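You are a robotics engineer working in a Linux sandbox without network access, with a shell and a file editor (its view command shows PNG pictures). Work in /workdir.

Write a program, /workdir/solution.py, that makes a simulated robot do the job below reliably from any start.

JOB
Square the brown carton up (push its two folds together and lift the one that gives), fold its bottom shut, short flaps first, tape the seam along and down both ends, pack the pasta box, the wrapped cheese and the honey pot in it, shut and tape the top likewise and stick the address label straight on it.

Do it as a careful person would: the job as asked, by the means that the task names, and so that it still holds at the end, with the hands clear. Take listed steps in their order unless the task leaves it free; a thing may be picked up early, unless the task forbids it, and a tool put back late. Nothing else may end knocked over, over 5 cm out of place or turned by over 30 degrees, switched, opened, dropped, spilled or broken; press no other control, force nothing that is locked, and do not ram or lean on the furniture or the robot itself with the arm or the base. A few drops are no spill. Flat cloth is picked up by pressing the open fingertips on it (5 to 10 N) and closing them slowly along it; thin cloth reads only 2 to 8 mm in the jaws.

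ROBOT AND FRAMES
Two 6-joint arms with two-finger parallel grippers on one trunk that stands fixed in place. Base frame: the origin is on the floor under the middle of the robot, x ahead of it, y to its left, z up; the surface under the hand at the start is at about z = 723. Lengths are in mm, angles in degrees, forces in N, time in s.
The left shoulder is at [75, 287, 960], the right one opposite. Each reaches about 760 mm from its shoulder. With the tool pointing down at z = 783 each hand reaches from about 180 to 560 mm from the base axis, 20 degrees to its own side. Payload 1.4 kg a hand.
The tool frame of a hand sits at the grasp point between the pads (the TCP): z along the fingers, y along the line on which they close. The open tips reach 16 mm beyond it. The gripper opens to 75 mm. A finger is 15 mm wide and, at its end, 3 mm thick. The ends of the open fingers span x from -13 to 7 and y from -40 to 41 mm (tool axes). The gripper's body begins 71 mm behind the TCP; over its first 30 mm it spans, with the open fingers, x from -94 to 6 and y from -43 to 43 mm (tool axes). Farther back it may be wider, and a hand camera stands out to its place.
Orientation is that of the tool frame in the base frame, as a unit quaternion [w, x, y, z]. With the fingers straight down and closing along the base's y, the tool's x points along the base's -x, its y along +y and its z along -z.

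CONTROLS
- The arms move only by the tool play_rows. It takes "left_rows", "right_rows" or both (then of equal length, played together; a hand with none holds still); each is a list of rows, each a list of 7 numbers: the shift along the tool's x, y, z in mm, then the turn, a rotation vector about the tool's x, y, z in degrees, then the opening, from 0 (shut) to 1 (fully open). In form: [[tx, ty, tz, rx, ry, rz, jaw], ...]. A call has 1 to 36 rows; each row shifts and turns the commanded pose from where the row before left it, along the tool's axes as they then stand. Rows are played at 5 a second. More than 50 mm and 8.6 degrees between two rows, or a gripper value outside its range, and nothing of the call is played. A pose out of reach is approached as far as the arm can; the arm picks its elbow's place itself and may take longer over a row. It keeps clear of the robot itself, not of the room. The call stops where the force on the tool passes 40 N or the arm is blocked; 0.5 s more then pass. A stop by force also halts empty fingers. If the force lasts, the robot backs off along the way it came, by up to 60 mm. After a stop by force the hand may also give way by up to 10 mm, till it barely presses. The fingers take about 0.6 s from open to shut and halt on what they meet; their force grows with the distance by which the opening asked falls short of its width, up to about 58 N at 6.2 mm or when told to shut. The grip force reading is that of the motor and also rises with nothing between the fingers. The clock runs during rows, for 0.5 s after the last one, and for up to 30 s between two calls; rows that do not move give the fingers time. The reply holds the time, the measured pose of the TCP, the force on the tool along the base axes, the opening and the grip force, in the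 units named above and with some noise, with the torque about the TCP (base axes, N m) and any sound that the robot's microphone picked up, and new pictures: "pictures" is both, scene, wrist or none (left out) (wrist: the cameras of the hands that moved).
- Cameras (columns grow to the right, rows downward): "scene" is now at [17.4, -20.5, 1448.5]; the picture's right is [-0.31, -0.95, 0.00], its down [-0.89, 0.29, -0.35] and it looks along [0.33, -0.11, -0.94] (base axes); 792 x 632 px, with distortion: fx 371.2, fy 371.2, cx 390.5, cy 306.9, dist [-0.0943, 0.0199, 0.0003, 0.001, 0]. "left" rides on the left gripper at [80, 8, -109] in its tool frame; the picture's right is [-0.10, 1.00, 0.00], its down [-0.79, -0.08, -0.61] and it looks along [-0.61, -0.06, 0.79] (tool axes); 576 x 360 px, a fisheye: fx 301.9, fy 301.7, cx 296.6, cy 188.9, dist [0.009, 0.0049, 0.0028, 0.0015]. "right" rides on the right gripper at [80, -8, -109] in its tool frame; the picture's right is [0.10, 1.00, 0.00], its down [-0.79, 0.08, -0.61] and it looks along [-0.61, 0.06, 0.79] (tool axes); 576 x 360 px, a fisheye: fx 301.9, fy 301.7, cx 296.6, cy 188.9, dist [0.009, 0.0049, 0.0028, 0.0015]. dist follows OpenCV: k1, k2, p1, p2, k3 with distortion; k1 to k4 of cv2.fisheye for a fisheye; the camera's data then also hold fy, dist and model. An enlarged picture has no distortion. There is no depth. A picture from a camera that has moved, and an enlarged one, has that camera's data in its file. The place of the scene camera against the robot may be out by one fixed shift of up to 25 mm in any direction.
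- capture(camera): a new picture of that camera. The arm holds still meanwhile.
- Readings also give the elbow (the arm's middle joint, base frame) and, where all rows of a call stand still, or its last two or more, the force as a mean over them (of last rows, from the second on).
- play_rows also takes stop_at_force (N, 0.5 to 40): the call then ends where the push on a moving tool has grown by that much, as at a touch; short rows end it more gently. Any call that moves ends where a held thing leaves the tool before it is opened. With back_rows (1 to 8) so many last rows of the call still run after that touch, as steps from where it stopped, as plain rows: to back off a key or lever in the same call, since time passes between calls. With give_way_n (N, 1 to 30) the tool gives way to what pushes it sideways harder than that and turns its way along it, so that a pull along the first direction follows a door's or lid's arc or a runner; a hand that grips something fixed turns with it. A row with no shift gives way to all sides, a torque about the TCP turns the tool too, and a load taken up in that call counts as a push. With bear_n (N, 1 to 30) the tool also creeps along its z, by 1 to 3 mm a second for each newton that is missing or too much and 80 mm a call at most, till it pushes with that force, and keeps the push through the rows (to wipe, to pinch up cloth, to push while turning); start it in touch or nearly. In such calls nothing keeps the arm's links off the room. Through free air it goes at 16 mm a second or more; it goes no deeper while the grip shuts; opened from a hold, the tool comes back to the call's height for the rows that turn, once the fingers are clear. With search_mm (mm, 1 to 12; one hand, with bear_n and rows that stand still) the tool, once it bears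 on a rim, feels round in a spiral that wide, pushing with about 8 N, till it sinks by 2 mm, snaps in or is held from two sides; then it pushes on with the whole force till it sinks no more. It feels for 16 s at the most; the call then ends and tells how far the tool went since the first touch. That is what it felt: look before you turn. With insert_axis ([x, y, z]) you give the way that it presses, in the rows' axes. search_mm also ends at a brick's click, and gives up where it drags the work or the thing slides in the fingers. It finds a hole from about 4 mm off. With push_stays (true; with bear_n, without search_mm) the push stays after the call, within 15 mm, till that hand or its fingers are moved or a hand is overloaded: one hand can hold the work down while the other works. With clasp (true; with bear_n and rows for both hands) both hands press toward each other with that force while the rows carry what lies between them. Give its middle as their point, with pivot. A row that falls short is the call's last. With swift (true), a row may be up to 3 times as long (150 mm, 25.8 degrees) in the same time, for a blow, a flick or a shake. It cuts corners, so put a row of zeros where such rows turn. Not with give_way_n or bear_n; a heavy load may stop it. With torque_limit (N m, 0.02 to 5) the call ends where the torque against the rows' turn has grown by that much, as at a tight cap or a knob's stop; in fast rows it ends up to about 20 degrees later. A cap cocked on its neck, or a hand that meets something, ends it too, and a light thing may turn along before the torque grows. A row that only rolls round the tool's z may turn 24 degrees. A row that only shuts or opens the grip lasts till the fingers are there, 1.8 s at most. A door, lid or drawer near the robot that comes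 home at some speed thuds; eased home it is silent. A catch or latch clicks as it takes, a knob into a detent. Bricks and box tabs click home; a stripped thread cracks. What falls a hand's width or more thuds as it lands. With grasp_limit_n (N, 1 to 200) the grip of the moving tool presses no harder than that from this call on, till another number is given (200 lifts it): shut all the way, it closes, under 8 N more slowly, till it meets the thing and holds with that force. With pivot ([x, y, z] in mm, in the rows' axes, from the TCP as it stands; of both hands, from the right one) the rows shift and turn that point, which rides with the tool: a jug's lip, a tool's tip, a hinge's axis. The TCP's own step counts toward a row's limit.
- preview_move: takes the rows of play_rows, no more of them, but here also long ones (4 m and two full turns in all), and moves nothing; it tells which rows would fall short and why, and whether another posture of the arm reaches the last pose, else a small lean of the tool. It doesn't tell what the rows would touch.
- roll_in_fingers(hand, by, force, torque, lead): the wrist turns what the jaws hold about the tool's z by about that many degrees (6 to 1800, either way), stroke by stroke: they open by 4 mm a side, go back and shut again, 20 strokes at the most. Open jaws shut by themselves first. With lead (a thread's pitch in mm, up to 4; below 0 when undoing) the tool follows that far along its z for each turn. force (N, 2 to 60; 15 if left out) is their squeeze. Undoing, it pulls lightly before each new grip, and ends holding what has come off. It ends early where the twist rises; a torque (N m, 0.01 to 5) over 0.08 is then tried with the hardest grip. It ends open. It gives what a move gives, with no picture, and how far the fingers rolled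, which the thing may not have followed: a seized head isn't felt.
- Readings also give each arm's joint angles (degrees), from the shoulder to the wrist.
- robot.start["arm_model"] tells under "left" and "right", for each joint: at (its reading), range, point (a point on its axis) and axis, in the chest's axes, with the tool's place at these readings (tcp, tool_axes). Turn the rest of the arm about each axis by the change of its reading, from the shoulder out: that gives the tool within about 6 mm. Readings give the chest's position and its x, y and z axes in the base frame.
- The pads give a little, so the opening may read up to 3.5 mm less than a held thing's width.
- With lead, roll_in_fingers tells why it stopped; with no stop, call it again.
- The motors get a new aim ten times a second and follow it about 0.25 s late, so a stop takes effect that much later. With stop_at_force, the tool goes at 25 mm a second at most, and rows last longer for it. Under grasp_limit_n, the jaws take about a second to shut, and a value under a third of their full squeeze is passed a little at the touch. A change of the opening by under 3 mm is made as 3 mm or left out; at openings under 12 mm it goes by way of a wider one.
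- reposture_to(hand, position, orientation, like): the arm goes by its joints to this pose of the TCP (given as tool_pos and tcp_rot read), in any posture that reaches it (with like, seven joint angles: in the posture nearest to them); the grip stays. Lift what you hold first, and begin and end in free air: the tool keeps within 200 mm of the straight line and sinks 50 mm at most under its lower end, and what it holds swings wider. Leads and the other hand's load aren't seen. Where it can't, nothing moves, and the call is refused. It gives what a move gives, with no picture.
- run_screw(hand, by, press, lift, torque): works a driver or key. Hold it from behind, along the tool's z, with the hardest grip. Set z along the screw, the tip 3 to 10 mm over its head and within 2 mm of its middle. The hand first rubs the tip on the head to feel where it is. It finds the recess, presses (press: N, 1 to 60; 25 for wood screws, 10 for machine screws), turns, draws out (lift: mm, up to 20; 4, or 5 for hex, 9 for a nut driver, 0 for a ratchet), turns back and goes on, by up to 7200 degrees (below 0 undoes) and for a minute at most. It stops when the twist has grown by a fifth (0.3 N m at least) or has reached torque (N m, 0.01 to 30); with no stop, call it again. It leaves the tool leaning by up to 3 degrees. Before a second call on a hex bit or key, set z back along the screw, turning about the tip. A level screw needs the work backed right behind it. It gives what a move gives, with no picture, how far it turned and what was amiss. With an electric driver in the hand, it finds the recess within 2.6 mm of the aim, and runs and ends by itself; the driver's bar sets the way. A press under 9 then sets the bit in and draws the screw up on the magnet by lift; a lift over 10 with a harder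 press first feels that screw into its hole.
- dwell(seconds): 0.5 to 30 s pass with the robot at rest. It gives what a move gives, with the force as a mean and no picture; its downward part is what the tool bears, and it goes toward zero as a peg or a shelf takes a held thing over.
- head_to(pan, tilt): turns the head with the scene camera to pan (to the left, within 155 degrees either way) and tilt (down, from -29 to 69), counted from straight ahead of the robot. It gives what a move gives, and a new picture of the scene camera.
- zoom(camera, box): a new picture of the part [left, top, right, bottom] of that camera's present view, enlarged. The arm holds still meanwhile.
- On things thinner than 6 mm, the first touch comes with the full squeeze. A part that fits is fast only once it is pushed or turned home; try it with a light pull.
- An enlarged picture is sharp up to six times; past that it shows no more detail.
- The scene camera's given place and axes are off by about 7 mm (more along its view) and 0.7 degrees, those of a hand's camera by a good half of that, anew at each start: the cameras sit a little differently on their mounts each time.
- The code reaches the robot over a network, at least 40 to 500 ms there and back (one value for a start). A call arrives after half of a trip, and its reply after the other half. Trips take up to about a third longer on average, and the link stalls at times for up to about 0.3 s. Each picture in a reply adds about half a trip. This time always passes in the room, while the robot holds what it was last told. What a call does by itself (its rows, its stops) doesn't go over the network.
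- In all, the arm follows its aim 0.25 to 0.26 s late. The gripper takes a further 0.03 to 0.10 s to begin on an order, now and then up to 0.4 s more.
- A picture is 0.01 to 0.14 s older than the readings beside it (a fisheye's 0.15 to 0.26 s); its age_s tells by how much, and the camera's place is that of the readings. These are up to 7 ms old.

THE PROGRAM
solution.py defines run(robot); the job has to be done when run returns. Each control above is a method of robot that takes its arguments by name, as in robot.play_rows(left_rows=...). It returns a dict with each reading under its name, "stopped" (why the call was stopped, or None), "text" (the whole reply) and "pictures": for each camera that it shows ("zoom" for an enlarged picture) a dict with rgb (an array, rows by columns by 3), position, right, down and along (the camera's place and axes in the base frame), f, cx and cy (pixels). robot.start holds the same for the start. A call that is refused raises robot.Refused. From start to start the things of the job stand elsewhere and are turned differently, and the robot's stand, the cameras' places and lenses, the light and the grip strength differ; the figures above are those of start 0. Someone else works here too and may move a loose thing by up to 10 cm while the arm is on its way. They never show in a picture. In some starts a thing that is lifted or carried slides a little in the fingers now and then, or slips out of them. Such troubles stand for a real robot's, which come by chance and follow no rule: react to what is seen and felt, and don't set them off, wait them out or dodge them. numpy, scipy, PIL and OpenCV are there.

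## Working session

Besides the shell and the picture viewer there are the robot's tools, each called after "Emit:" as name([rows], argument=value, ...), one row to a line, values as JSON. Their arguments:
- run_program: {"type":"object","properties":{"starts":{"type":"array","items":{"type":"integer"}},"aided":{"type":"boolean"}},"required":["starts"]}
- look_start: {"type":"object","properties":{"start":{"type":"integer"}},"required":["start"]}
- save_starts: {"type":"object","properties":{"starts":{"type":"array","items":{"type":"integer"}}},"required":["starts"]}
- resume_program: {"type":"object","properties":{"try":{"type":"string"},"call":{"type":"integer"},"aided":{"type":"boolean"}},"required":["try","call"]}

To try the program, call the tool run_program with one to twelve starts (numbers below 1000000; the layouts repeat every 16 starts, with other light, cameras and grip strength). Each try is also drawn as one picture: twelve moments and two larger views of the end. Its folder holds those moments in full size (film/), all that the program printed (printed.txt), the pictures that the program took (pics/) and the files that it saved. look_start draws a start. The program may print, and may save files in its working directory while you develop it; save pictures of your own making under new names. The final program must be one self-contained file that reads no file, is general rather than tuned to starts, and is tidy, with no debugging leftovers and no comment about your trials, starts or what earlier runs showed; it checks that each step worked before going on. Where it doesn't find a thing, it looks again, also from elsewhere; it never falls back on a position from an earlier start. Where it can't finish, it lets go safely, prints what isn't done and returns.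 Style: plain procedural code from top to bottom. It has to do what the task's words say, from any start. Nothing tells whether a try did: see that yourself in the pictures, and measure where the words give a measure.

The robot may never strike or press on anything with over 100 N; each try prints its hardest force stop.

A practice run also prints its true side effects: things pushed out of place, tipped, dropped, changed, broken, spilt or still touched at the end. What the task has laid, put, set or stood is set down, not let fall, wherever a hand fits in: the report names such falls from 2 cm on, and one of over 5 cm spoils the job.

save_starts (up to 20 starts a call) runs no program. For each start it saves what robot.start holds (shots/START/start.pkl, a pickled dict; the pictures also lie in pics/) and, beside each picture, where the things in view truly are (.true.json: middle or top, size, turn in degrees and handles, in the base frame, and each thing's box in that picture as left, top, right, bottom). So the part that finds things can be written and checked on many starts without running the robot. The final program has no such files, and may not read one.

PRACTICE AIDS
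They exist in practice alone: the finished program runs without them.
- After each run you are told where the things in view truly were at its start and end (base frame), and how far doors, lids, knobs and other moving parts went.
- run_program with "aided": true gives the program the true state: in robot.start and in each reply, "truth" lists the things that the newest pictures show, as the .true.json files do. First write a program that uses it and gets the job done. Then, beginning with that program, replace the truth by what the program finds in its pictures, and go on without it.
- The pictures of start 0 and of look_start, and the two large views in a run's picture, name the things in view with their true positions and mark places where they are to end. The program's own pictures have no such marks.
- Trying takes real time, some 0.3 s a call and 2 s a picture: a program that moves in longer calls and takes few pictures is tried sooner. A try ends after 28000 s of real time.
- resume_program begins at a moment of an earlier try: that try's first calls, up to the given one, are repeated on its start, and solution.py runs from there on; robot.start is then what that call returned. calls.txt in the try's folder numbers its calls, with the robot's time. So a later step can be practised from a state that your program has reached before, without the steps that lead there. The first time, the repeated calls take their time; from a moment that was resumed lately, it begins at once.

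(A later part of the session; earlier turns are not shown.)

Emit:
run_program(starts=[208,189,190,191,168,169,170,171,172,177,178,179])

```text
start 208: the program ran to its end; ended at 1343 s after 513 calls; force stops 0; side effects: none; picture: runs/133_start208/film.png
truly, at the start (base frame, mm): brown carton middle [355.0, -35.0, 725.0], turned -90.0 degrees; pasta box middle [340.0, 210.0, 750.0], turned -87.0 degrees; brown carton inside top [310.0, -35.0, 806.0], turned -90.0 degrees; wrapped cheese middle [230.0, 200.0, 740.0], turned -147.0 degrees; honey pot middle [317.0, -559.0, 751.0], turned -86.0 degrees; address label middle [480.0, 200.0, 795.0], turned -90.0 degrees; brown carton back wall middle [355.0, -195.0, 734.0], turned to 178.0 degrees (shut 90.0, open 0.0); brown carton back bottom flap middle [264.0, -195.0, 734.0], turned to 0.0 degrees (shut 90.0, open 0.0); brown carton back top flap middle [446.0, -195.0, 734.0], turned to 0.0 degrees (shut 90.0, open 0.0); brown carton front bottom flap middle [264.0, -35.0, 725.0], turned to 0.0 degrees (shut 90.0, open 0.0); brown carton front top flap middle [446.0, -35.0, 725.0], turned to 0.0 degrees (shut 90.0, open 0.0); brown carton left wall middle [355.0, 5.0, 731.0], turned to 2.0 degrees (shut 90.0, open 0.0); brown carton left bottom flap middle [268.0, 5.0, 731.0], turned to 0.0 degrees (shut 90.0, open 0.0); brown carton left top flap middle [442.0, 5.0, 731.0], turned to 0.0 degrees (shut 90.0, open 0.0); red tape gun middle [358.0, -420.0, 749.0], turned 0.0 degrees; label feeder middle [506.0, 200.0, 757.0], turned -90.0 degrees
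truly, at the end (base frame, mm): brown carton middle [498.0, 72.0, 776.0], turned 14.0 degrees; wrapped cheese middle [510.0, 14.0, 751.0], turned -167.0 degrees; address label middle [510.0, 31.0, 829.0], turned -76.0 degrees; red tape gun middle [358.0, -417.0, 749.0], turned 0.0 degrees; carton leaflet middle [651.0, -427.0, 853.0], turned -91.0 degrees; label feeder middle [506.0, 200.0, 757.0], turned -90.0 degrees
truly, parts that move: brown carton back wall turns from 90 (shut) to 0 (open) degrees: 178 at the start, 45 to 178 on the way, 90 at the end; brown carton back bottom flap turns from 90 (shut) to 0 (open) degrees: 0 at the start, -4.6 to 91 on the way, 90 at the end; brown carton back top flap turns from 90 (shut) to 0 (open) degrees: 0 at the start, -51.1 to 90.3 on the way, 90.1 at the end; brown carton front bottom flap turns from 90 (shut) to 0 (open) degrees: 0 at the start, 0 to 91 on the way, 90 at the end; brown carton front top flap turns from 90 (shut) to 0 (open) degrees: 0 at the start, -49.3 to 90.8 on the way, 90.3 at the end; brown carton left wall turns from 90 (shut) to 0 (open) degrees: 2 at the start, 2 to 135 on the way, 90 at the end; brown carton left bottom flap turns from 90 (shut) to 0 (open) degrees: 0 at the start, 0 to 163.2 on the way, 89.7 at the end; brown carton left top flap turns from 90 (shut) to 0 (open) degrees: 0 at the start, 0 to 162.5 on the way, 98.8 at the end
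The carton is packed, taped and labelled.

start 189: the program ran to its end; ended at 1359 s after 521 calls; force stops 0; side effects: none; picture: runs/133_start189/film.png
truly, at the start (base frame, mm): brown carton middle [455.0, 65.0, 725.0], turned -90.0 degrees; pasta box middle [471.0, 286.0, 750.0], turned 88.0 degrees; brown carton inside top [410.0, 65.0, 806.0], turned -90.0 degrees; wrapped cheese middle [341.0, 289.0, 740.0], turned 23.0 degrees; honey pot middle [375.0, -431.0, 751.0], turned 39.0 degrees; address label middle [580.0, 300.0, 795.0], turned -90.0 degrees; brown carton back bottom flap middle [364.0, -95.0, 734.0], turned to 0.0 degrees (shut 90.0, open 0.0); brown carton back wall middle [455.0, -95.0, 734.0], turned to 178.0 degrees (shut 90.0, open 0.0); brown carton front bottom flap middle [364.0, 65.0, 725.0], turned to 0.0 degrees (shut 90.0, open 0.0); brown carton left bottom flap middle [368.0, 105.0, 731.0], turned to 0.0 degrees (shut 90.0, open 0.0); brown carton back top flap middle [546.0, -95.0, 734.0], turned to 0.0 degrees (shut 90.0, open 0.0); brown carton left wall middle [455.0, 105.0, 731.0], turned to 2.0 degrees (shut 90.0, open 0.0); red tape gun middle [459.0, -320.0, 749.0], turned 0.0 degrees; brown carton front top flap middle [546.0, 65.0, 725.0], turned to 0.0 degrees (shut 90.0, open 0.0); brown carton left top flap middle [542.0, 105.0, 731.0], turned to 0.0 degrees (shut 90.0, open 0.0)
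truly, at the end (base frame, mm): brown carton middle [502.0, 131.0, 775.0], turned 6.0 degrees; wrapped cheese middle [507.0, 68.0, 750.0], turned 6.0 degrees; address label middle [510.0, 90.0, 828.0], turned -84.0 degrees; red tape gun middle [461.0, -319.0, 749.0], turned -1.0 degrees; label feeder middle [606.0, 300.0, 757.0], turned -90.0 degrees
truly, parts that move: brown carton back bottom flap turns from 90 (shut) to 0 (open) degrees: 0 at the start, -3 to 90.6 on the way, 90 at the end; brown carton back wall turns from 90 (shut) to 0 (open) degrees: 178 at the start, 45 to 178 on the way, 92.4 at the end; brown carton front bottom flap turns from 90 (shut) to 0 (open) degrees: 0 at the start, 0 to 90.6 on the way, 90 at the end; brown carton left bottom flap turns from 90 (shut) to 0 (open) degrees: 0 at the start, 0 to 160.8 on the way, 89.7 at the end; brown carton back top flap turns from 90 (shut) to 0 (open) degrees: 0 at the start, -51.7 to 90.3 on the way, 90.2 at the end; brown carton left wall turns from 90 (shut) to 0 (open) degrees: 2 at the start, 2 to 135 on the way, 87.6 at the end; brown carton front top flap turns from 90 (shut) to 0 (open) degrees: 0 at the start, -50.2 to 90.5 on the way, 90.3 at the end; brown carton left top flap turns from 90 (shut) to 0 (open) degrees: 0 at the start, -4.6 to 162.6 on the way, 99.1 at the end
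The carton is packed, taped and labelled.

start 190: the program ran to its end; ended at 1396 s after 515 calls; force stops 0; side effects: none; picture: runs/133_start190/film.png
truly, at the start (base frame, mm): brown carton middle [405.0, 65.0, 725.0], turned -90.0 degrees; pasta box middle [424.0, 338.0, 750.0], turned 160.0 degrees; brown carton inside top [360.0, 65.0, 806.0], turned -90.0 degrees; wrapped cheese middle [283.0, 407.0, 740.0], turned 38.0 degrees; honey pot middle [325.0, -448.0, 751.0], turned -25.0 degrees; address label middle [530.0, 300.0, 795.0], turned -90.0 degrees; brown carton back bottom flap middle [314.0, -95.0, 734.0], turned to 0.0 degrees (shut 90.0, open 0.0); brown carton front bottom flap middle [314.0, 65.0, 725.0], turned to 0.0 degrees (shut 90.0, open 0.0); brown carton back wall middle [405.0, -95.0, 734.0], turned to 178.0 degrees (shut 90.0, open 0.0); brown carton left bottom flap middle [318.0, 105.0, 731.0], turned to 0.0 degrees (shut 90.0, open 0.0); brown carton left wall middle [405.0, 105.0, 731.0], turned to 2.0 degrees (shut 90.0, open 0.0); brown carton back top flap middle [496.0, -95.0, 734.0], turned to 0.0 degrees (shut 90.0, open 0.0); brown carton left top flap middle [492.0, 105.0, 731.0], turned to 0.0 degrees (shut 90.0, open 0.0); label feeder middle [556.0, 300.0, 757.0], turned -90.0 degrees; brown carton front top flap middle [496.0, 65.0, 725.0], turned to 0.0 degrees (shut 90.0, open 0.0); red tape gun middle [408.0, -320.0, 749.0], turned 0.0 degrees
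truly, at the end (base frame, mm): brown carton middle [487.0, 133.0, 775.0], turned 19.0 degrees; wrapped cheese middle [503.0, 76.0, 750.0], turned 19.0 degrees; address label middle [499.0, 97.0, 828.0], turned -71.0 degrees; red tape gun middle [411.0, -320.0, 749.0], turned 0.0 degrees; label feeder middle [556.0, 300.0, 757.0], turned -90.0 degrees
truly, parts that move: brown carton back bottom flap turns from 90 (shut) to 0 (open) degrees: 0 at the start, -7.1 to 90.9 on the way, 90 at the end; brown carton front bottom flap turns from 90 (shut) to 0 (open) degrees: 0 at the start, 0 to 91 on the way, 90 at the end; brown carton back wall turns from 90 (shut) to 0 (open) degrees: 178 at the start, 45 to 178 on the way, 90.1 at the end; brown carton left bottom flap turns from 90 (shut) to 0 (open) degrees: 0 at the start, 0 to 162.6 on the way, 89.7 at the end; brown carton left wall turns from 90 (shut) to 0 (open) degrees: 2 at the start, 2 to 135 on the way, 89.9 at the end; brown carton back top flap turns from 90 (shut) to 0 (open) degrees: 0 at the start, -49.9 to 90.3 on the way, 90.1 at the end; brown carton left top flap turns from 90 (shut) to 0 (open) degrees: 0 at the start, -4.7 to 164.2 on the way, 100.2 at the end; brown carton front top flap turns from 90 (shut) to 0 (open) degrees: 0 at the start, -52.9 to 90.7 on the way, 90.3 at the end
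The carton is packed, taped and labelled.

start 191: the program ran to its end; ended at 1378 s after 496 calls; force stops 0; side effects: none; picture: runs/133_start191/film.png
truly, at the start (base frame, mm): pasta box middle [294.0, 333.0, 750.0], turned 56.0 degrees; brown carton inside top [389.0, 115.0, 806.0], turned -98.0 degrees; wrapped cheese middle [317.0, 467.0, 740.0], turned -90.0 degrees; honey pot middle [435.0, -445.0, 751.0], turned 113.0 degrees; address label middle [511.0, 359.0, 795.0], turned -82.0 degrees; brown carton back bottom flap middle [322.0, -37.0, 734.0], turned to 0.0 degrees (shut 90.0, open 0.0); brown carton back wall middle [412.0, -49.0, 734.0], turned to 178.0 degrees (shut 90.0, open 0.0); brown carton left bottom flap middle [352.0, 161.0, 731.0], turned to 0.0 degrees (shut 90.0, open 0.0); brown carton front bottom flap middle [343.0, 121.0, 725.0], turned to 0.0 degrees (shut 90.0, open 0.0); brown carton left wall middle [439.0, 149.0, 731.0], turned to 2.0 degrees (shut 90.0, open 0.0); brown carton back top flap middle [503.0, -61.0, 734.0], turned to 0.0 degrees (shut 90.0, open 0.0); label feeder middle [537.0, 363.0, 757.0], turned -82.0 degrees; brown carton front top flap middle [524.0, 97.0, 725.0], turned to 0.0 degrees (shut 90.0, open 0.0); brown carton left top flap middle [526.0, 137.0, 731.0], turned to 0.0 degrees (shut 90.0, open 0.0); red tape gun middle [429.0, -296.0, 749.0], turned -1.0 degrees
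truly, at the end (base frame, mm): brown carton middle [496.0, 138.0, 775.0], turned 15.0 degrees; wrapped cheese middle [508.0, 78.0, 750.0], turned -164.0 degrees; address label middle [503.0, 100.0, 828.0], turned -75.0 degrees; label feeder middle [537.0, 363.0, 757.0], turned -82.0 degrees; red tape gun middle [431.0, -298.0, 749.0], turned -1.0 degrees
truly, parts that move: brown carton back bottom flap turns from 90 (shut) to 0 (open) degrees: 0 at the start, -3.9 to 90.8 on the way, 90 at the end; brown carton back wall turns from 90 (shut) to 0 (open) degrees: 178 at the start, 45 to 178 on the way, 90.5 at the end; brown carton left bottom flap turns from 90 (shut) to 0 (open) degrees: 0 at the start, 0 to 161.4 on the way, 89.7 at the end; brown carton front bottom flap turns from 90 (shut) to 0 (open) degrees: 0 at the start, -1.1 to 90.9 on the way, 90 at the end; brown carton left wall turns from 90 (shut) to 0 (open) degrees: 2 at the start, 2 to 135 on the way, 89.5 at the end; brown carton back top flap turns from 90 (shut) to 0 (open) degrees: 0 at the start, -49.7 to 90.3 on the way, 90.1 at the end; brown carton front top flap turns from 90 (shut) to 0 (open) degrees: 0 at the start, -50.4 to 90.7 on the way, 90.3 at the end; brown carton left top flap turns from 90 (shut) to 0 (open) degrees: 0 at the start, -4.4 to 161.4 on the way, 98.4 at the end
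The carton is packed, taped and labelled.

start 168: the program ran to its end; ended at 1282 s after 494 calls; force stops 0; side effects: none; picture: runs/133_start168/film.png
truly, at the start (base frame, mm): pasta box middle [392.0, 477.0, 750.0], turned -6.0 degrees; brown carton inside top [460.0, 115.0, 806.0], turned -90.0 degrees; wrapped cheese middle [414.0, 325.0, 740.0], turned -175.0 degrees; honey pot middle [376.0, -453.0, 751.0], turned 50.0 degrees; address label middle [630.0, 350.0, 795.0], turned -90.0 degrees; brown carton back bottom flap middle [414.0, -45.0, 734.0], turned to 0.0 degrees (shut 90.0, open 0.0); brown carton left bottom flap middle [418.0, 155.0, 731.0], turned to 0.0 degrees (shut 90.0, open 0.0); brown carton front bottom flap middle [414.0, 115.0, 725.0], turned to 0.0 degrees (shut 90.0, open 0.0); brown carton back wall middle [505.0, -45.0, 734.0], turned to 178.0 degrees (shut 90.0, open 0.0); brown carton left wall middle [505.0, 155.0, 731.0], turned to 2.0 degrees (shut 90.0, open 0.0); brown carton left top flap middle [592.0, 155.0, 731.0], turned to 0.0 degrees (shut 90.0, open 0.0); brown carton back top flap middle [596.0, -45.0, 734.0], turned to 0.0 degrees (shut 90.0, open 0.0); brown carton front top flap middle [596.0, 115.0, 725.0], turned to 0.0 degrees (shut 90.0, open 0.0); red tape gun middle [508.0, -270.0, 749.0], turned 0.0 degrees; label feeder middle [656.0, 350.0, 757.0], turned -90.0 degrees
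truly, at the end (base frame, mm): brown carton middle [487.0, 134.0, 775.0], turned 15.0 degrees; wrapped cheese middle [500.0, 73.0, 750.0], turned -165.0 degrees; address label middle [499.0, 93.0, 828.0], turned -75.0 degrees; red tape gun middle [508.0, -272.0, 749.0], turned 1.0 degrees
truly, parts that move: brown carton back bottom flap turns from 90 (shut) to 0 (open) degrees: 0 at the start, -5.2 to 90.9 on the way, 90 at the end; brown carton left bottom flap turns from 90 (shut) to 0 (open) degrees: 0 at the start, 0 to 162.5 on the way, 89.7 at the end; brown carton front bottom flap turns from 90 (shut) to 0 (open) degrees: 0 at the start, 0 to 91 on the way, 90 at the end; brown carton back wall turns from 90 (shut) to 0 (open) degrees: 178 at the start, 45 to 178 on the way, 89.7 at the end; brown carton left wall turns from 90 (shut) to 0 (open) degrees: 2 at the start, 2 to 135 on the way, 90.3 at the end; brown carton left top flap turns from 90 (shut) to 0 (open) degrees: 0 at the start, -3.5 to 163.7 on the way, 99.8 at the end; brown carton back top flap turns from 90 (shut) to 0 (open) degrees: 0 at the start, -51.4 to 90.3 on the way, 90.1 at the end; brown carton front top flap turns from 90 (shut) to 0 (open) degrees: 0 at the start, -53.7 to 90.7 on the way, 90.3 at the end
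The carton is packed, taped and labelled.

start 169: the program ran to its end; ended at 1366 s after 532 calls; force stops 0; side effects: none; picture: runs/133_start169/film.png
truly, at the start (base frame, mm): brown carton middle [466.0, 163.0, 725.0], turned -81.0 degrees; pasta box middle [534.0, 461.0, 750.0], turned 21.0 degrees; brown carton inside top [422.0, 156.0, 806.0], turned -81.0 degrees; wrapped cheese middle [392.0, 469.0, 740.0], turned 20.0 degrees; honey pot middle [387.0, -392.0, 751.0], turned -165.0 degrees; address label middle [647.0, 389.0, 795.0], turned -94.0 degrees; brown carton back bottom flap middle [401.0, -10.0, 734.0], turned to 0.0 degrees (shut 90.0, open 0.0); brown carton front bottom flap middle [376.0, 148.0, 725.0], turned to 0.0 degrees (shut 90.0, open 0.0); brown carton back wall middle [492.0, 5.0, 734.0], turned to 178.0 degrees (shut 90.0, open 0.0); brown carton left bottom flap middle [373.0, 188.0, 731.0], turned to 0.0 degrees (shut 90.0, open 0.0); brown carton left wall middle [459.0, 202.0, 731.0], turned to 2.0 degrees (shut 90.0, open 0.0); brown carton back top flap middle [582.0, 20.0, 734.0], turned to 0.0 degrees (shut 90.0, open 0.0); red tape gun middle [528.0, -228.0, 749.0], turned 1.0 degrees; brown carton front top flap middle [556.0, 178.0, 725.0], turned to 0.0 degrees (shut 90.0, open 0.0); brown carton left top flap middle [546.0, 217.0, 731.0], turned to 0.0 degrees (shut 90.0, open 0.0)
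truly, at the end (base frame, mm): brown carton middle [492.0, 135.0, 775.0], turned 17.0 degrees; wrapped cheese middle [506.0, 73.0, 750.0], turned 17.0 degrees; address label middle [503.0, 92.0, 828.0], turned -74.0 degrees; label feeder middle [673.0, 388.0, 757.0], turned -94.0 degrees
truly, parts that move: brown carton back bottom flap turns from 90 (shut) to 0 (open) degrees: 0 at the start, -5.1 to 90.8 on the way, 90 at the end; brown carton front bottom flap turns from 90 (shut) to 0 (open) degrees: 0 at the start, 0 to 90.7 on the way, 90 at the end; brown carton back wall turns from 90 (shut) to 0 (open) degrees: 178 at the start, 45 to 178 on the way, 91.1 at the end; brown carton left bottom flap turns from 90 (shut) to 0 (open) degrees: 0 at the start, 0 to 157.9 on the way, 89.7 at the end; brown carton left wall turns from 90 (shut) to 0 (open) degrees: 2 at the start, 2 to 135 on the way, 88.9 at the end; brown carton back top flap turns from 90 (shut) to 0 (open) degrees: 0 at the start, -48.9 to 90.3 on the way, 90.2 at the end; brown carton front top flap turns from 90 (shut) to 0 (open) degrees: 0 at the start, -51.9 to 90.6 on the way, 90.3 at the end; brown carton left top flap turns from 90 (shut) to 0 (open) degrees: 0 at the start, -2.9 to 159.9 on the way, 97.4 at the end
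The carton is packed, taped and labelled.

start 170: the program ran to its end; ended at 1294 s after 500 calls; force stops 0; side effects: none; picture: runs/133_start170/film.png
truly, at the start (base frame, mm): pasta box middle [517.0, 396.0, 750.0], turned 133.0 degrees; brown carton inside top [407.0, 114.0, 806.0], turned -91.0 degrees; wrapped cheese middle [321.0, 364.0, 740.0], turned 144.0 degrees; honey pot middle [398.0, -456.0, 751.0], turned 46.0 degrees; address label middle [665.0, 279.0, 795.0], turned -112.0 degrees; brown carton back bottom flap middle [356.0, -45.0, 734.0], turned to 0.0 degrees (shut 90.0, open 0.0); brown carton back wall middle [448.0, -47.0, 734.0], turned to 178.0 degrees (shut 90.0, open 0.0); brown carton left bottom flap middle [365.0, 155.0, 731.0], turned to 0.0 degrees (shut 90.0, open 0.0); brown carton front bottom flap middle [360.0, 115.0, 725.0], turned to 0.0 degrees (shut 90.0, open 0.0); brown carton left wall middle [452.0, 153.0, 731.0], turned to 2.0 degrees (shut 90.0, open 0.0); brown carton back top flap middle [539.0, -49.0, 734.0], turned to 0.0 degrees (shut 90.0, open 0.0); brown carton left top flap middle [540.0, 151.0, 731.0], turned to 0.0 degrees (shut 90.0, open 0.0); red tape gun middle [443.0, -330.0, 749.0], turned 4.0 degrees; brown carton front top flap middle [543.0, 110.0, 725.0], turned to 0.0 degrees (shut 90.0, open 0.0)
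truly, at the end (base frame, mm): brown carton middle [502.0, 140.0, 775.0], turned 12.0 degrees; wrapped cheese middle [515.0, 79.0, 750.0], turned -168.0 degrees; address label middle [511.0, 99.0, 828.0], turned -78.0 degrees; red tape gun middle [446.0, -331.0, 749.0], turned 3.0 degrees
truly, parts that move: brown carton back bottom flap turns from 90 (shut) to 0 (open) degrees: 0 at the start, -5.5 to 90.8 on the way, 90 at the end; brown carton back wall turns from 90 (shut) to 0 (open) degrees: 178 at the start, 45 to 178 on the way, 91.2 at the end; brown carton left bottom flap turns from 90 (shut) to 0 (open) degrees: 0 at the start, 0 to 163.3 on the way, 89.7 at the end; brown carton front bottom flap turns from 90 (shut) to 0 (open) degrees: 0 at the start, 0 to 90.9 on the way, 90 at the end; brown carton left wall turns from 90 (shut) to 0 (open) degrees: 2 at the start, 2 to 135 on the way, 88.8 at the end; brown carton back top flap turns from 90 (shut) to 0 (open) degrees: 0 at the start, -50.5 to 90.3 on the way, 90.2 at the end; brown carton left top flap turns from 90 (shut) to 0 (open) degrees: 0 at the start, -3.1 to 162.9 on the way, 99.3 at the end; brown carton front top flap turns from 90 (shut) to 0 (open) degrees: 0 at the start, -52.6 to 90.7 on the way, 90.3 at the end
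The carton is packed, taped and labelled.

start 171: the program ran to its end; ended at 1360 s after 507 calls; force stops 0; side effects: none; picture: runs/133_start171/film.png
truly, at the start (base frame, mm): brown carton middle [423.0, 155.0, 725.0], turned -75.0 degrees; pasta box middle [380.0, 426.0, 750.0], turned 135.0 degrees; brown carton inside top [380.0, 144.0, 806.0], turned -75.0 degrees; wrapped cheese middle [404.0, 553.0, 740.0], turned 29.0 degrees; honey pot middle [355.0, -373.0, 751.0], turned -99.0 degrees; address label middle [521.0, 421.0, 795.0], turned -115.0 degrees; brown carton back bottom flap middle [376.0, -23.0, 734.0], turned to 0.0 degrees (shut 90.0, open 0.0); brown carton front bottom flap middle [334.0, 131.0, 725.0], turned to 0.0 degrees (shut 90.0, open 0.0); brown carton left bottom flap middle [328.0, 171.0, 731.0], turned to 0.0 degrees (shut 90.0, open 0.0); brown carton back wall middle [464.0, 1.0, 734.0], turned to 178.0 degrees (shut 90.0, open 0.0); label feeder middle [545.0, 410.0, 757.0], turned -115.0 degrees; brown carton left wall middle [412.0, 194.0, 731.0], turned to 2.0 degrees (shut 90.0, open 0.0); red tape gun middle [400.0, -229.0, 749.0], turned 3.0 degrees; brown carton left top flap middle [497.0, 216.0, 731.0], turned to 0.0 degrees (shut 90.0, open 0.0); brown carton back top flap middle [552.0, 24.0, 734.0], turned to 0.0 degrees (shut 90.0, open 0.0); brown carton front top flap middle [511.0, 179.0, 725.0], turned to 0.0 degrees (shut 90.0, open 0.0)
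truly, at the end (base frame, mm): brown carton middle [489.0, 140.0, 775.0], turned 20.0 degrees; wrapped cheese middle [503.0, 79.0, 750.0], turned 20.0 degrees; address label middle [499.0, 101.0, 828.0], turned -68.0 degrees; label feeder middle [545.0, 410.0, 757.0], turned -115.0 degrees; red tape gun middle [399.0, -227.0, 749.0], turned 3.0 degrees
truly, parts that move: brown carton back bottom flap turns from 90 (shut) to 0 (open) degrees: 0 at the start, -6 to 90.6 on the way, 90 at the end; brown carton front bottom flap turns from 90 (shut) to 0 (open) degrees: 0 at the start, 0 to 90.7 on the way, 90 at the end; brown carton left bottom flap turns from 90 (shut) to 0 (open) degrees: 0 at the start, -1.3 to 162 on the way, 89.7 at the end; brown carton back wall turns from 90 (shut) to 0 (open) degrees: 178 at the start, 45 to 178 on the way, 88.5 at the end; brown carton left wall turns from 90 (shut) to 0 (open) degrees: 2 at the start, 2 to 135 on the way, 91.5 at the end; brown carton left top flap turns from 90 (shut) to 0 (open) degrees: 0 at the start, -4.4 to 162.1 on the way, 98.9 at the end; brown carton back top flap turns from 90 (shut) to 0 (open) degrees: 0 at the start, -49.5 to 90.3 on the way, 90.1 at the end; brown carton front top flap turns from 90 (shut) to 0 (open) degrees: 0 at the start, -53 to 90.5 on the way, 90.3 at the end
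The carton is packed, taped and labelled.

start 172: the program ran to its end; ended at 1538 s after 533 calls; force stops 0; side effects: none; picture: runs/133_start172/film.png
truly, at the start (base frame, mm): brown carton middle [450.0, 67.0, 725.0], turned -87.0 degrees; pasta box middle [507.0, 426.0, 750.0], turned 89.0 degrees; brown carton inside top [406.0, 65.0, 806.0], turned -87.0 degrees; wrapped cheese middle [390.0, 324.0, 740.0], turned -136.0 degrees; honey pot middle [480.0, -476.0, 751.0], turned -87.0 degrees; address label middle [664.0, 313.0, 795.0], turned -95.0 degrees; brown carton back bottom flap middle [368.0, -97.0, 734.0], turned to 0.0 degrees (shut 90.0, open 0.0); brown carton back wall middle [459.0, -92.0, 734.0], turned to 178.0 degrees (shut 90.0, open 0.0); brown carton front bottom flap middle [359.0, 62.0, 725.0], turned to 0.0 degrees (shut 90.0, open 0.0); brown carton left bottom flap middle [361.0, 102.0, 731.0], turned to 0.0 degrees (shut 90.0, open 0.0); brown carton back top flap middle [550.0, -88.0, 734.0], turned to 0.0 degrees (shut 90.0, open 0.0); brown carton left wall middle [448.0, 107.0, 731.0], turned to 2.0 degrees (shut 90.0, open 0.0); brown carton front top flap middle [541.0, 72.0, 725.0], turned to 0.0 degrees (shut 90.0, open 0.0); brown carton left top flap middle [535.0, 112.0, 731.0], turned to 0.0 degrees (shut 90.0, open 0.0); red tape gun middle [489.0, -322.0, 749.0], turned 0.0 degrees
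truly, at the end (base frame, mm): brown carton middle [486.0, 129.0, 775.0], turned 17.0 degrees; wrapped cheese middle [501.0, 69.0, 750.0], turned -163.0 degrees; address label middle [499.0, 87.0, 828.0], turned -73.0 degrees; red tape gun middle [495.0, -323.0, 749.0], turned 0.0 degrees
truly, parts that move: brown carton back bottom flap turns from 90 (shut) to 0 (open) degrees: 0 at the start, -4.9 to 90.9 on the way, 90 at the end; brown carton back wall turns from 90 (shut) to 0 (open) degrees: 178 at the start, 45 to 178 on the way, 89.9 at the end; brown carton front bottom flap turns from 90 (shut) to 0 (open) degrees: 0 at the start, 0 to 91 on the way, 90 at the end; brown carton left bottom flap turns from 90 (shut) to 0 (open) degrees: 0 at the start, 0 to 161.2 on the way, 89.7 at the end; brown carton back top flap turns from 90 (shut) to 0 (open) degrees: 0 at the start, -49.7 to 90.4 on the way, 90.2 at the end; brown carton left wall turns from 90 (shut) to 0 (open) degrees: 2 at the start, 2 to 135 on the way, 90.1 at the end; brown carton front top flap turns from 90 (shut) to 0 (open) degrees: 0 at the start, -53.5 to 90.7 on the way, 90.3 at the end; brown carton left top flap turns from 90 (shut) to 0 (open) degrees: 0 at the start, -2.6 to 164.1 on the way, 100 at the end
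The carton is packed, taped and labelled.

start 177: the program ran to its end; ended at 1342 s after 521 calls; force stops 0; side effects: none; picture: runs/133_start177/film.png
truly, at the start (base frame, mm): brown carton middle [347.0, -33.0, 725.0], turned -71.0 degrees; pasta box middle [466.0, 378.0, 750.0], turned -25.0 degrees; brown carton inside top [305.0, -48.0, 806.0], turned -71.0 degrees; wrapped cheese middle [313.0, 285.0, 740.0], turned -74.0 degrees; honey pot middle [277.0, -519.0, 751.0], turned 102.0 degrees; address label middle [634.0, 184.0, 795.0], turned -87.0 degrees; brown carton front bottom flap middle [261.0, -63.0, 725.0], turned to 0.0 degrees (shut 90.0, open 0.0); brown carton left bottom flap middle [251.0, -24.0, 731.0], turned to 0.0 degrees (shut 90.0, open 0.0); brown carton left wall middle [334.0, 5.0, 731.0], turned to 2.0 degrees (shut 90.0, open 0.0); brown carton back bottom flap middle [314.0, -214.0, 734.0], turned to 0.0 degrees (shut 90.0, open 0.0); brown carton back wall middle [400.0, -184.0, 734.0], turned to 178.0 degrees (shut 90.0, open 0.0); brown carton left top flap middle [416.0, 34.0, 731.0], turned to 0.0 degrees (shut 90.0, open 0.0); brown carton front top flap middle [433.0, -3.0, 725.0], turned to 0.0 degrees (shut 90.0, open 0.0); brown carton back top flap middle [486.0, -154.0, 734.0], turned to 0.0 degrees (shut 90.0, open 0.0); red tape gun middle [406.0, -376.0, 749.0], turned 0.0 degrees; label feeder middle [660.0, 185.0, 757.0], turned -87.0 degrees
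truly, at the end (base frame, mm): brown carton middle [482.0, 78.0, 775.0], turned 12.0 degrees; wrapped cheese middle [495.0, 17.0, 750.0], turned 12.0 degrees; address label middle [495.0, 40.0, 828.0], turned -82.0 degrees; red tape gun middle [412.0, -377.0, 749.0], turned -1.0 degrees
truly, parts that move: brown carton front bottom flap turns from 90 (shut) to 0 (open) degrees: 0 at the start, 0 to 90.6 on the way, 90 at the end; brown carton left bottom flap turns from 90 (shut) to 0 (open) degrees: 0 at the start, 0 to 160.8 on the way, 89.7 at the end; brown carton left wall turns from 90 (shut) to 0 (open) degrees: 2 at the start, 2 to 135 on the way, 88.3 at the end; brown carton back bottom flap turns from 90 (shut) to 0 (open) degrees: 0 at the start, -5.5 to 90.6 on the way, 90 at the end; brown carton back wall turns from 90 (shut) to 0 (open) degrees: 178 at the start, 45 to 178 on the way, 91.7 at the end; brown carton left top flap turns from 90 (shut) to 0 (open) degrees: 0 at the start, -2.7 to 160.2 on the way, 97.7 at the end; brown carton front top flap turns from 90 (shut) to 0 (open) degrees: 0 at the start, -50.2 to 90.5 on the way, 90.3 at the end; brown carton back top flap turns from 90 (shut) to 0 (open) degrees: 0 at the start, -50.5 to 90.3 on the way, 90.1 at the end
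The carton is packed, taped and labelled.

start 178: the program ran to its end; ended at 1332 s after 506 calls; force stops 0; side effects: none; picture: runs/133_start178/film.png
truly, at the start (base frame, mm): pasta box middle [483.0, 317.0, 750.0], turned 14.0 degrees; brown carton inside top [503.0, 112.0, 806.0], turned -116.0 degrees; wrapped cheese middle [380.0, 429.0, 740.0], turned -72.0 degrees; honey pot middle [539.0, -402.0, 751.0], turned 1.0 degrees; address label middle [729.0, 291.0, 795.0], turned -79.0 degrees; brown carton back bottom flap middle [392.0, -12.0, 734.0], turned to 0.0 degrees (shut 90.0, open 0.0); brown carton left bottom flap middle [482.0, 166.0, 731.0], turned to 0.0 degrees (shut 90.0, open 0.0); brown carton front bottom flap middle [461.0, 132.0, 725.0], turned to 0.0 degrees (shut 90.0, open 0.0); brown carton back wall middle [474.0, -52.0, 734.0], turned to 178.0 degrees (shut 90.0, open 0.0); brown carton left wall middle [561.0, 129.0, 731.0], turned to 2.0 degrees (shut 90.0, open 0.0); brown carton back top flap middle [556.0, -91.0, 734.0], turned to 0.0 degrees (shut 90.0, open 0.0); brown carton left top flap middle [639.0, 91.0, 731.0], turned to 0.0 degrees (shut 90.0, open 0.0); brown carton front top flap middle [626.0, 53.0, 725.0], turned to 0.0 degrees (shut 90.0, open 0.0); red tape gun middle [519.0, -293.0, 749.0], turned -1.0 degrees
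truly, at the end (base frame, mm): brown carton middle [491.0, 134.0, 775.0], turned 16.0 degrees; wrapped cheese middle [507.0, 75.0, 750.0], turned 16.0 degrees; address label middle [504.0, 94.0, 828.0], turned -77.0 degrees; red tape gun middle [518.0, -292.0, 749.0], turned -1.0 degrees
truly, parts that move: brown carton back bottom flap turns from 90 (shut) to 0 (open) degrees: 0 at the start, -5.3 to 90.9 on the way, 90 at the end; brown carton left bottom flap turns from 90 (shut) to 0 (open) degrees: 0 at the start, 0 to 162.8 on the way, 89.7 at the end; brown carton front bottom flap turns from 90 (shut) to 0 (open) degrees: 0 at the start, 0 to 91 on the way, 90 at the end; brown carton back wall turns from 90 (shut) to 0 (open) degrees: 178 at the start, 45 to 178 on the way, 89.8 at the end; brown carton left wall turns from 90 (shut) to 0 (open) degrees: 2 at the start, 2 to 135 on the way, 90.2 at the end; brown carton back top flap turns from 90 (shut) to 0 (open) degrees: 0 at the start, -52.6 to 90.3 on the way, 90.2 at the end; brown carton left top flap turns from 90 (shut) to 0 (open) degrees: 0 at the start, -3.4 to 163.7 on the way, 99.9 at the end; brown carton front top flap turns from 90 (shut) to 0 (open) degrees: 0 at the start, -51.5 to 90.6 on the way, 90.3 at the end
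The carton is packed, taped and labelled.

start 179: the program ran to its end; ended at 1287 s after 503 calls; force stops 0; side effects: none; picture: runs/133_start179/film.png
truly, at the start (base frame, mm): pasta box middle [572.0, 415.0, 750.0], turned 106.0 degrees; brown carton inside top [463.0, 145.0, 806.0], turned -100.0 degrees; wrapped cheese middle [368.0, 443.0, 740.0], turned 52.0 degrees; honey pot middle [415.0, -390.0, 751.0], turned -172.0 degrees; address label middle [760.0, 305.0, 795.0], turned -84.0 degrees; brown carton back bottom flap middle [388.0, -4.0, 734.0], turned to 0.0 degrees (shut 90.0, open 0.0); brown carton back wall middle [478.0, -21.0, 734.0], turned to 178.0 degrees (shut 90.0, open 0.0); brown carton left bottom flap middle [428.0, 192.0, 731.0], turned to 0.0 degrees (shut 90.0, open 0.0); brown carton front bottom flap middle [417.0, 153.0, 725.0], turned to 0.0 degrees (shut 90.0, open 0.0); brown carton left wall middle [514.0, 176.0, 731.0], turned to 2.0 degrees (shut 90.0, open 0.0); brown carton back top flap middle [568.0, -37.0, 734.0], turned to 0.0 degrees (shut 90.0, open 0.0); red tape gun middle [524.0, -251.0, 749.0], turned -4.0 degrees; brown carton left top flap middle [600.0, 161.0, 731.0], turned to 0.0 degrees (shut 90.0, open 0.0); brown carton front top flap middle [596.0, 120.0, 725.0], turned to 0.0 degrees (shut 90.0, open 0.0)
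truly, at the end (base frame, mm): brown carton middle [506.0, 142.0, 775.0], turned 14.0 degrees; wrapped cheese middle [522.0, 84.0, 750.0], turned 14.0 degrees; address label middle [521.0, 101.0, 828.0], turned -76.0 degrees; red tape gun middle [526.0, -249.0, 749.0], turned -5.0 degrees
truly, parts that move: brown carton back bottom flap turns from 90 (shut) to 0 (open) degrees: 0 at the start, -4.4 to 90.5 on the way, 90 at the end; brown carton back wall turns from 90 (shut) to 0 (open) degrees: 178 at the start, 45 to 178 on the way, 92 at the end; brown carton left bottom flap turns from 90 (shut) to 0 (open) degrees: 0 at the start, 0 to 162.3 on the way, 89.7 at the end; brown carton front bottom flap turns from 90 (shut) to 0 (open) degrees: 0 at the start, 0 to 90.8 on the way, 90 at the end; brown carton left wall turns from 90 (shut) to 0 (open) degrees: 2 at the start, 2 to 135 on the way, 88 at the end; brown carton back top flap turns from 90 (shut) to 0 (open) degrees: 0 at the start, -47.5 to 90.3 on the way, 90.2 at the end; brown carton left top flap turns from 90 (shut) to 0 (open) degrees: 0 at the start, -2.2 to 163.6 on the way, 99.9 at the end; brown carton front top flap turns from 90 (shut) to 0 (open) degrees: 0 at the start, -53.3 to 90.6 on the way, 90.3 at the end
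The carton is packed, taped and labelled.
```

```bash
cd /workdir && cmp solution.py solution_133.py && python3 dev/ends.py 133 && cat runs/133_start*/printed.txt | sort | uniq -c
```

```text
     12 The carton is packed, taped and labelled.
```

View /workdir/pics/m.png

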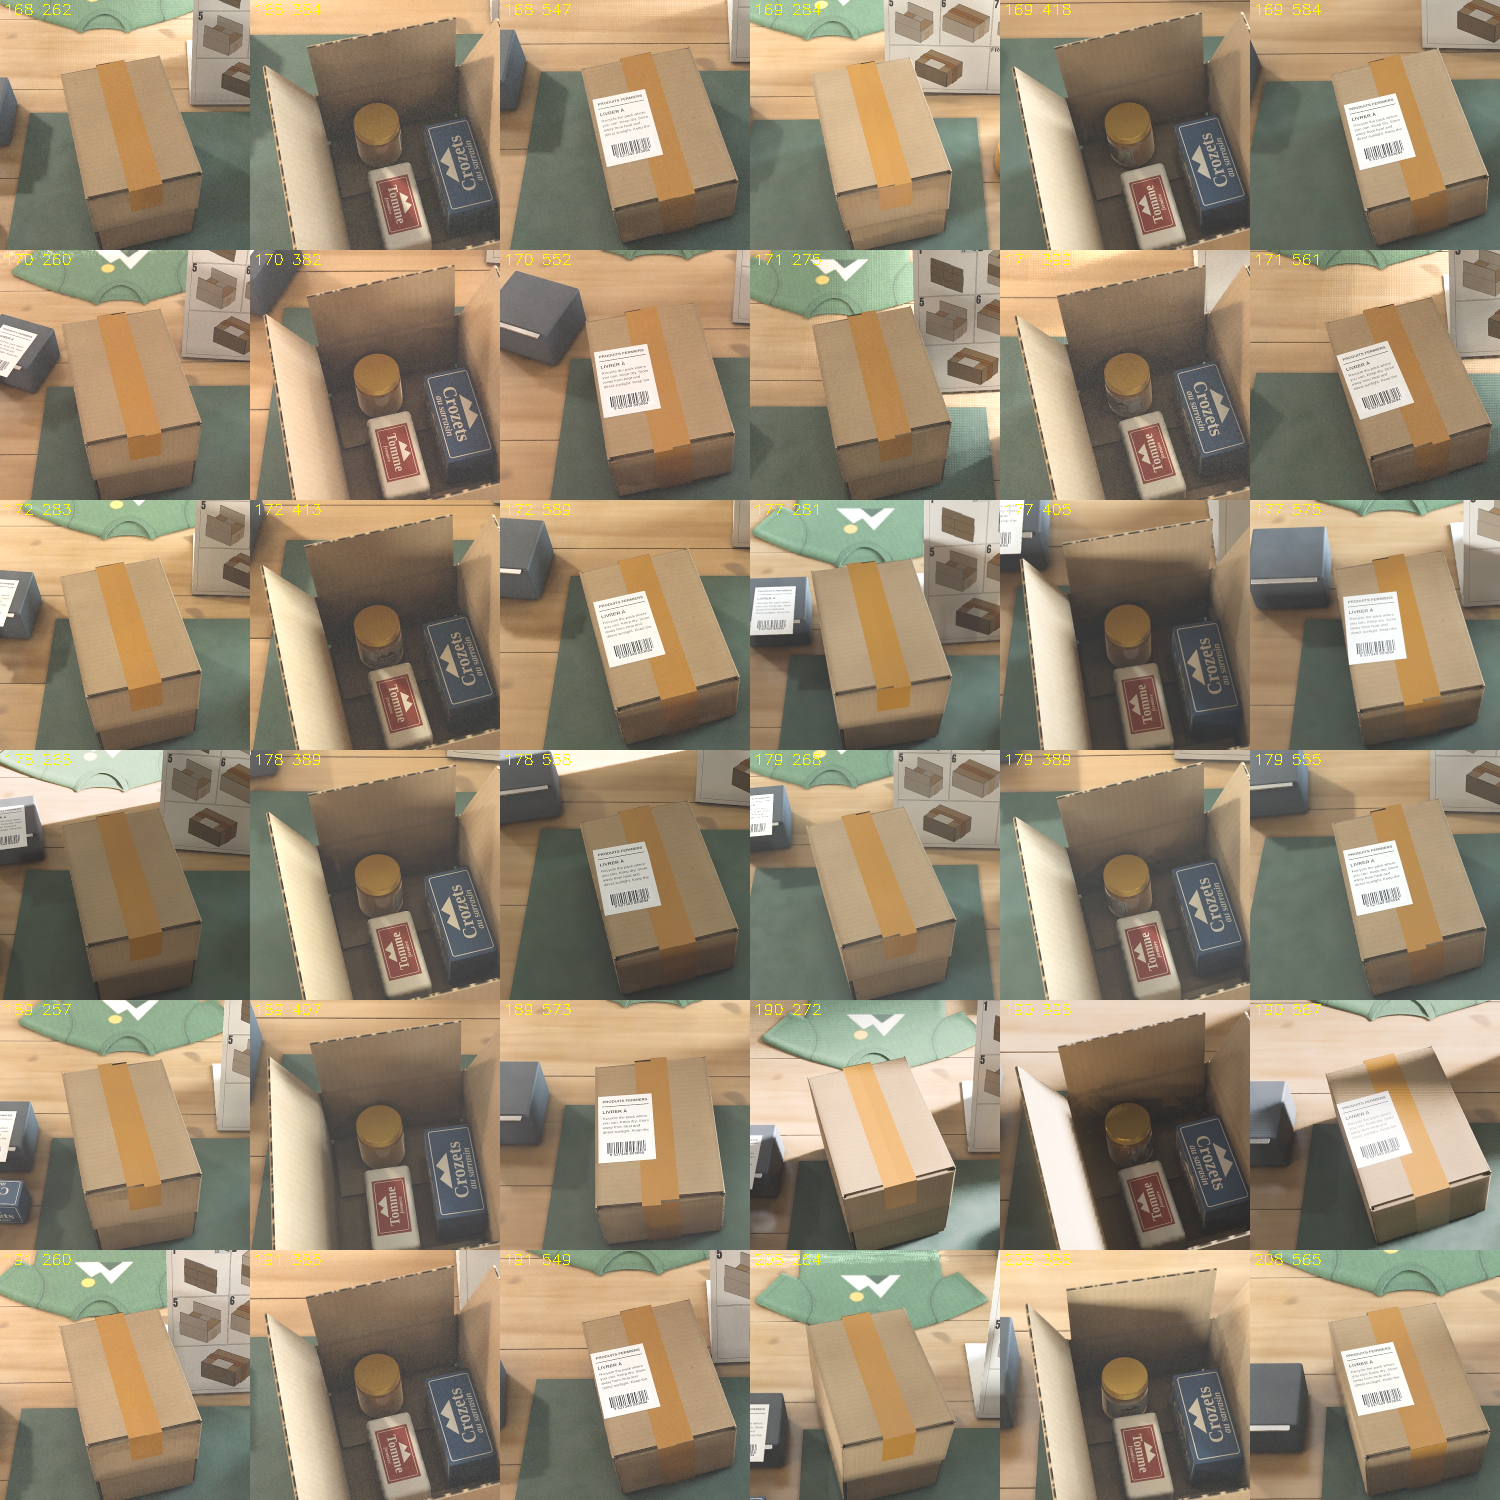

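```bash
cd /workdir && grep -n -i "open(\|pickle\|truth\|trial\|debug\|run [0-9]\|start [0-9]\|layout" solution.py | head; sed -n 1,20p solution.py
```

```text
651:        trials = dice.normal(size=(starts, len(guess)))
652:        trials *= (1, dice.random(trials.shape) < 0.3, 0.05, 0.03)[stage]
653:        trials[0] = 0
655:            weights = clear * np.exp(-0.5 * ((offsets - (trials @ gain.T)[..., None]) / blur) ** 2)
657:            best = (weights.sum(1) - ((trials + found) ** 2).sum(1)).argmax()
659:            trials = np.linalg.solve(firmness, ((weights * targets) @ gain / blur ** 2 - 2 * found)[..., None])[..., 0]
660:        found = found + trials[best]
1410:def crack_open(hold):
1445:        outcome = crack_open(hold)
1502:def reopen(angle):
"""Squares up, shuts, tapes, packs and labels a carton with two arms.

Lengths are in mm, angles in degrees and forces in N. All places are in the frame in which the
scene camera and both arms are brought to agree at the start; it lies close to the base frame.
"""
import contextlib
import itertools
import re

import cv2
import numpy as np
from scipy.optimize import least_squares
from scipy.spatial.transform import Rotation

X, Y, Z = np.eye(3)
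SIDE = {"left": 1, "right": -1}
OTHER = {"left": "right", "right": "left"}
TABLE_Z, MAT_Z = 720.0, 723.0
```

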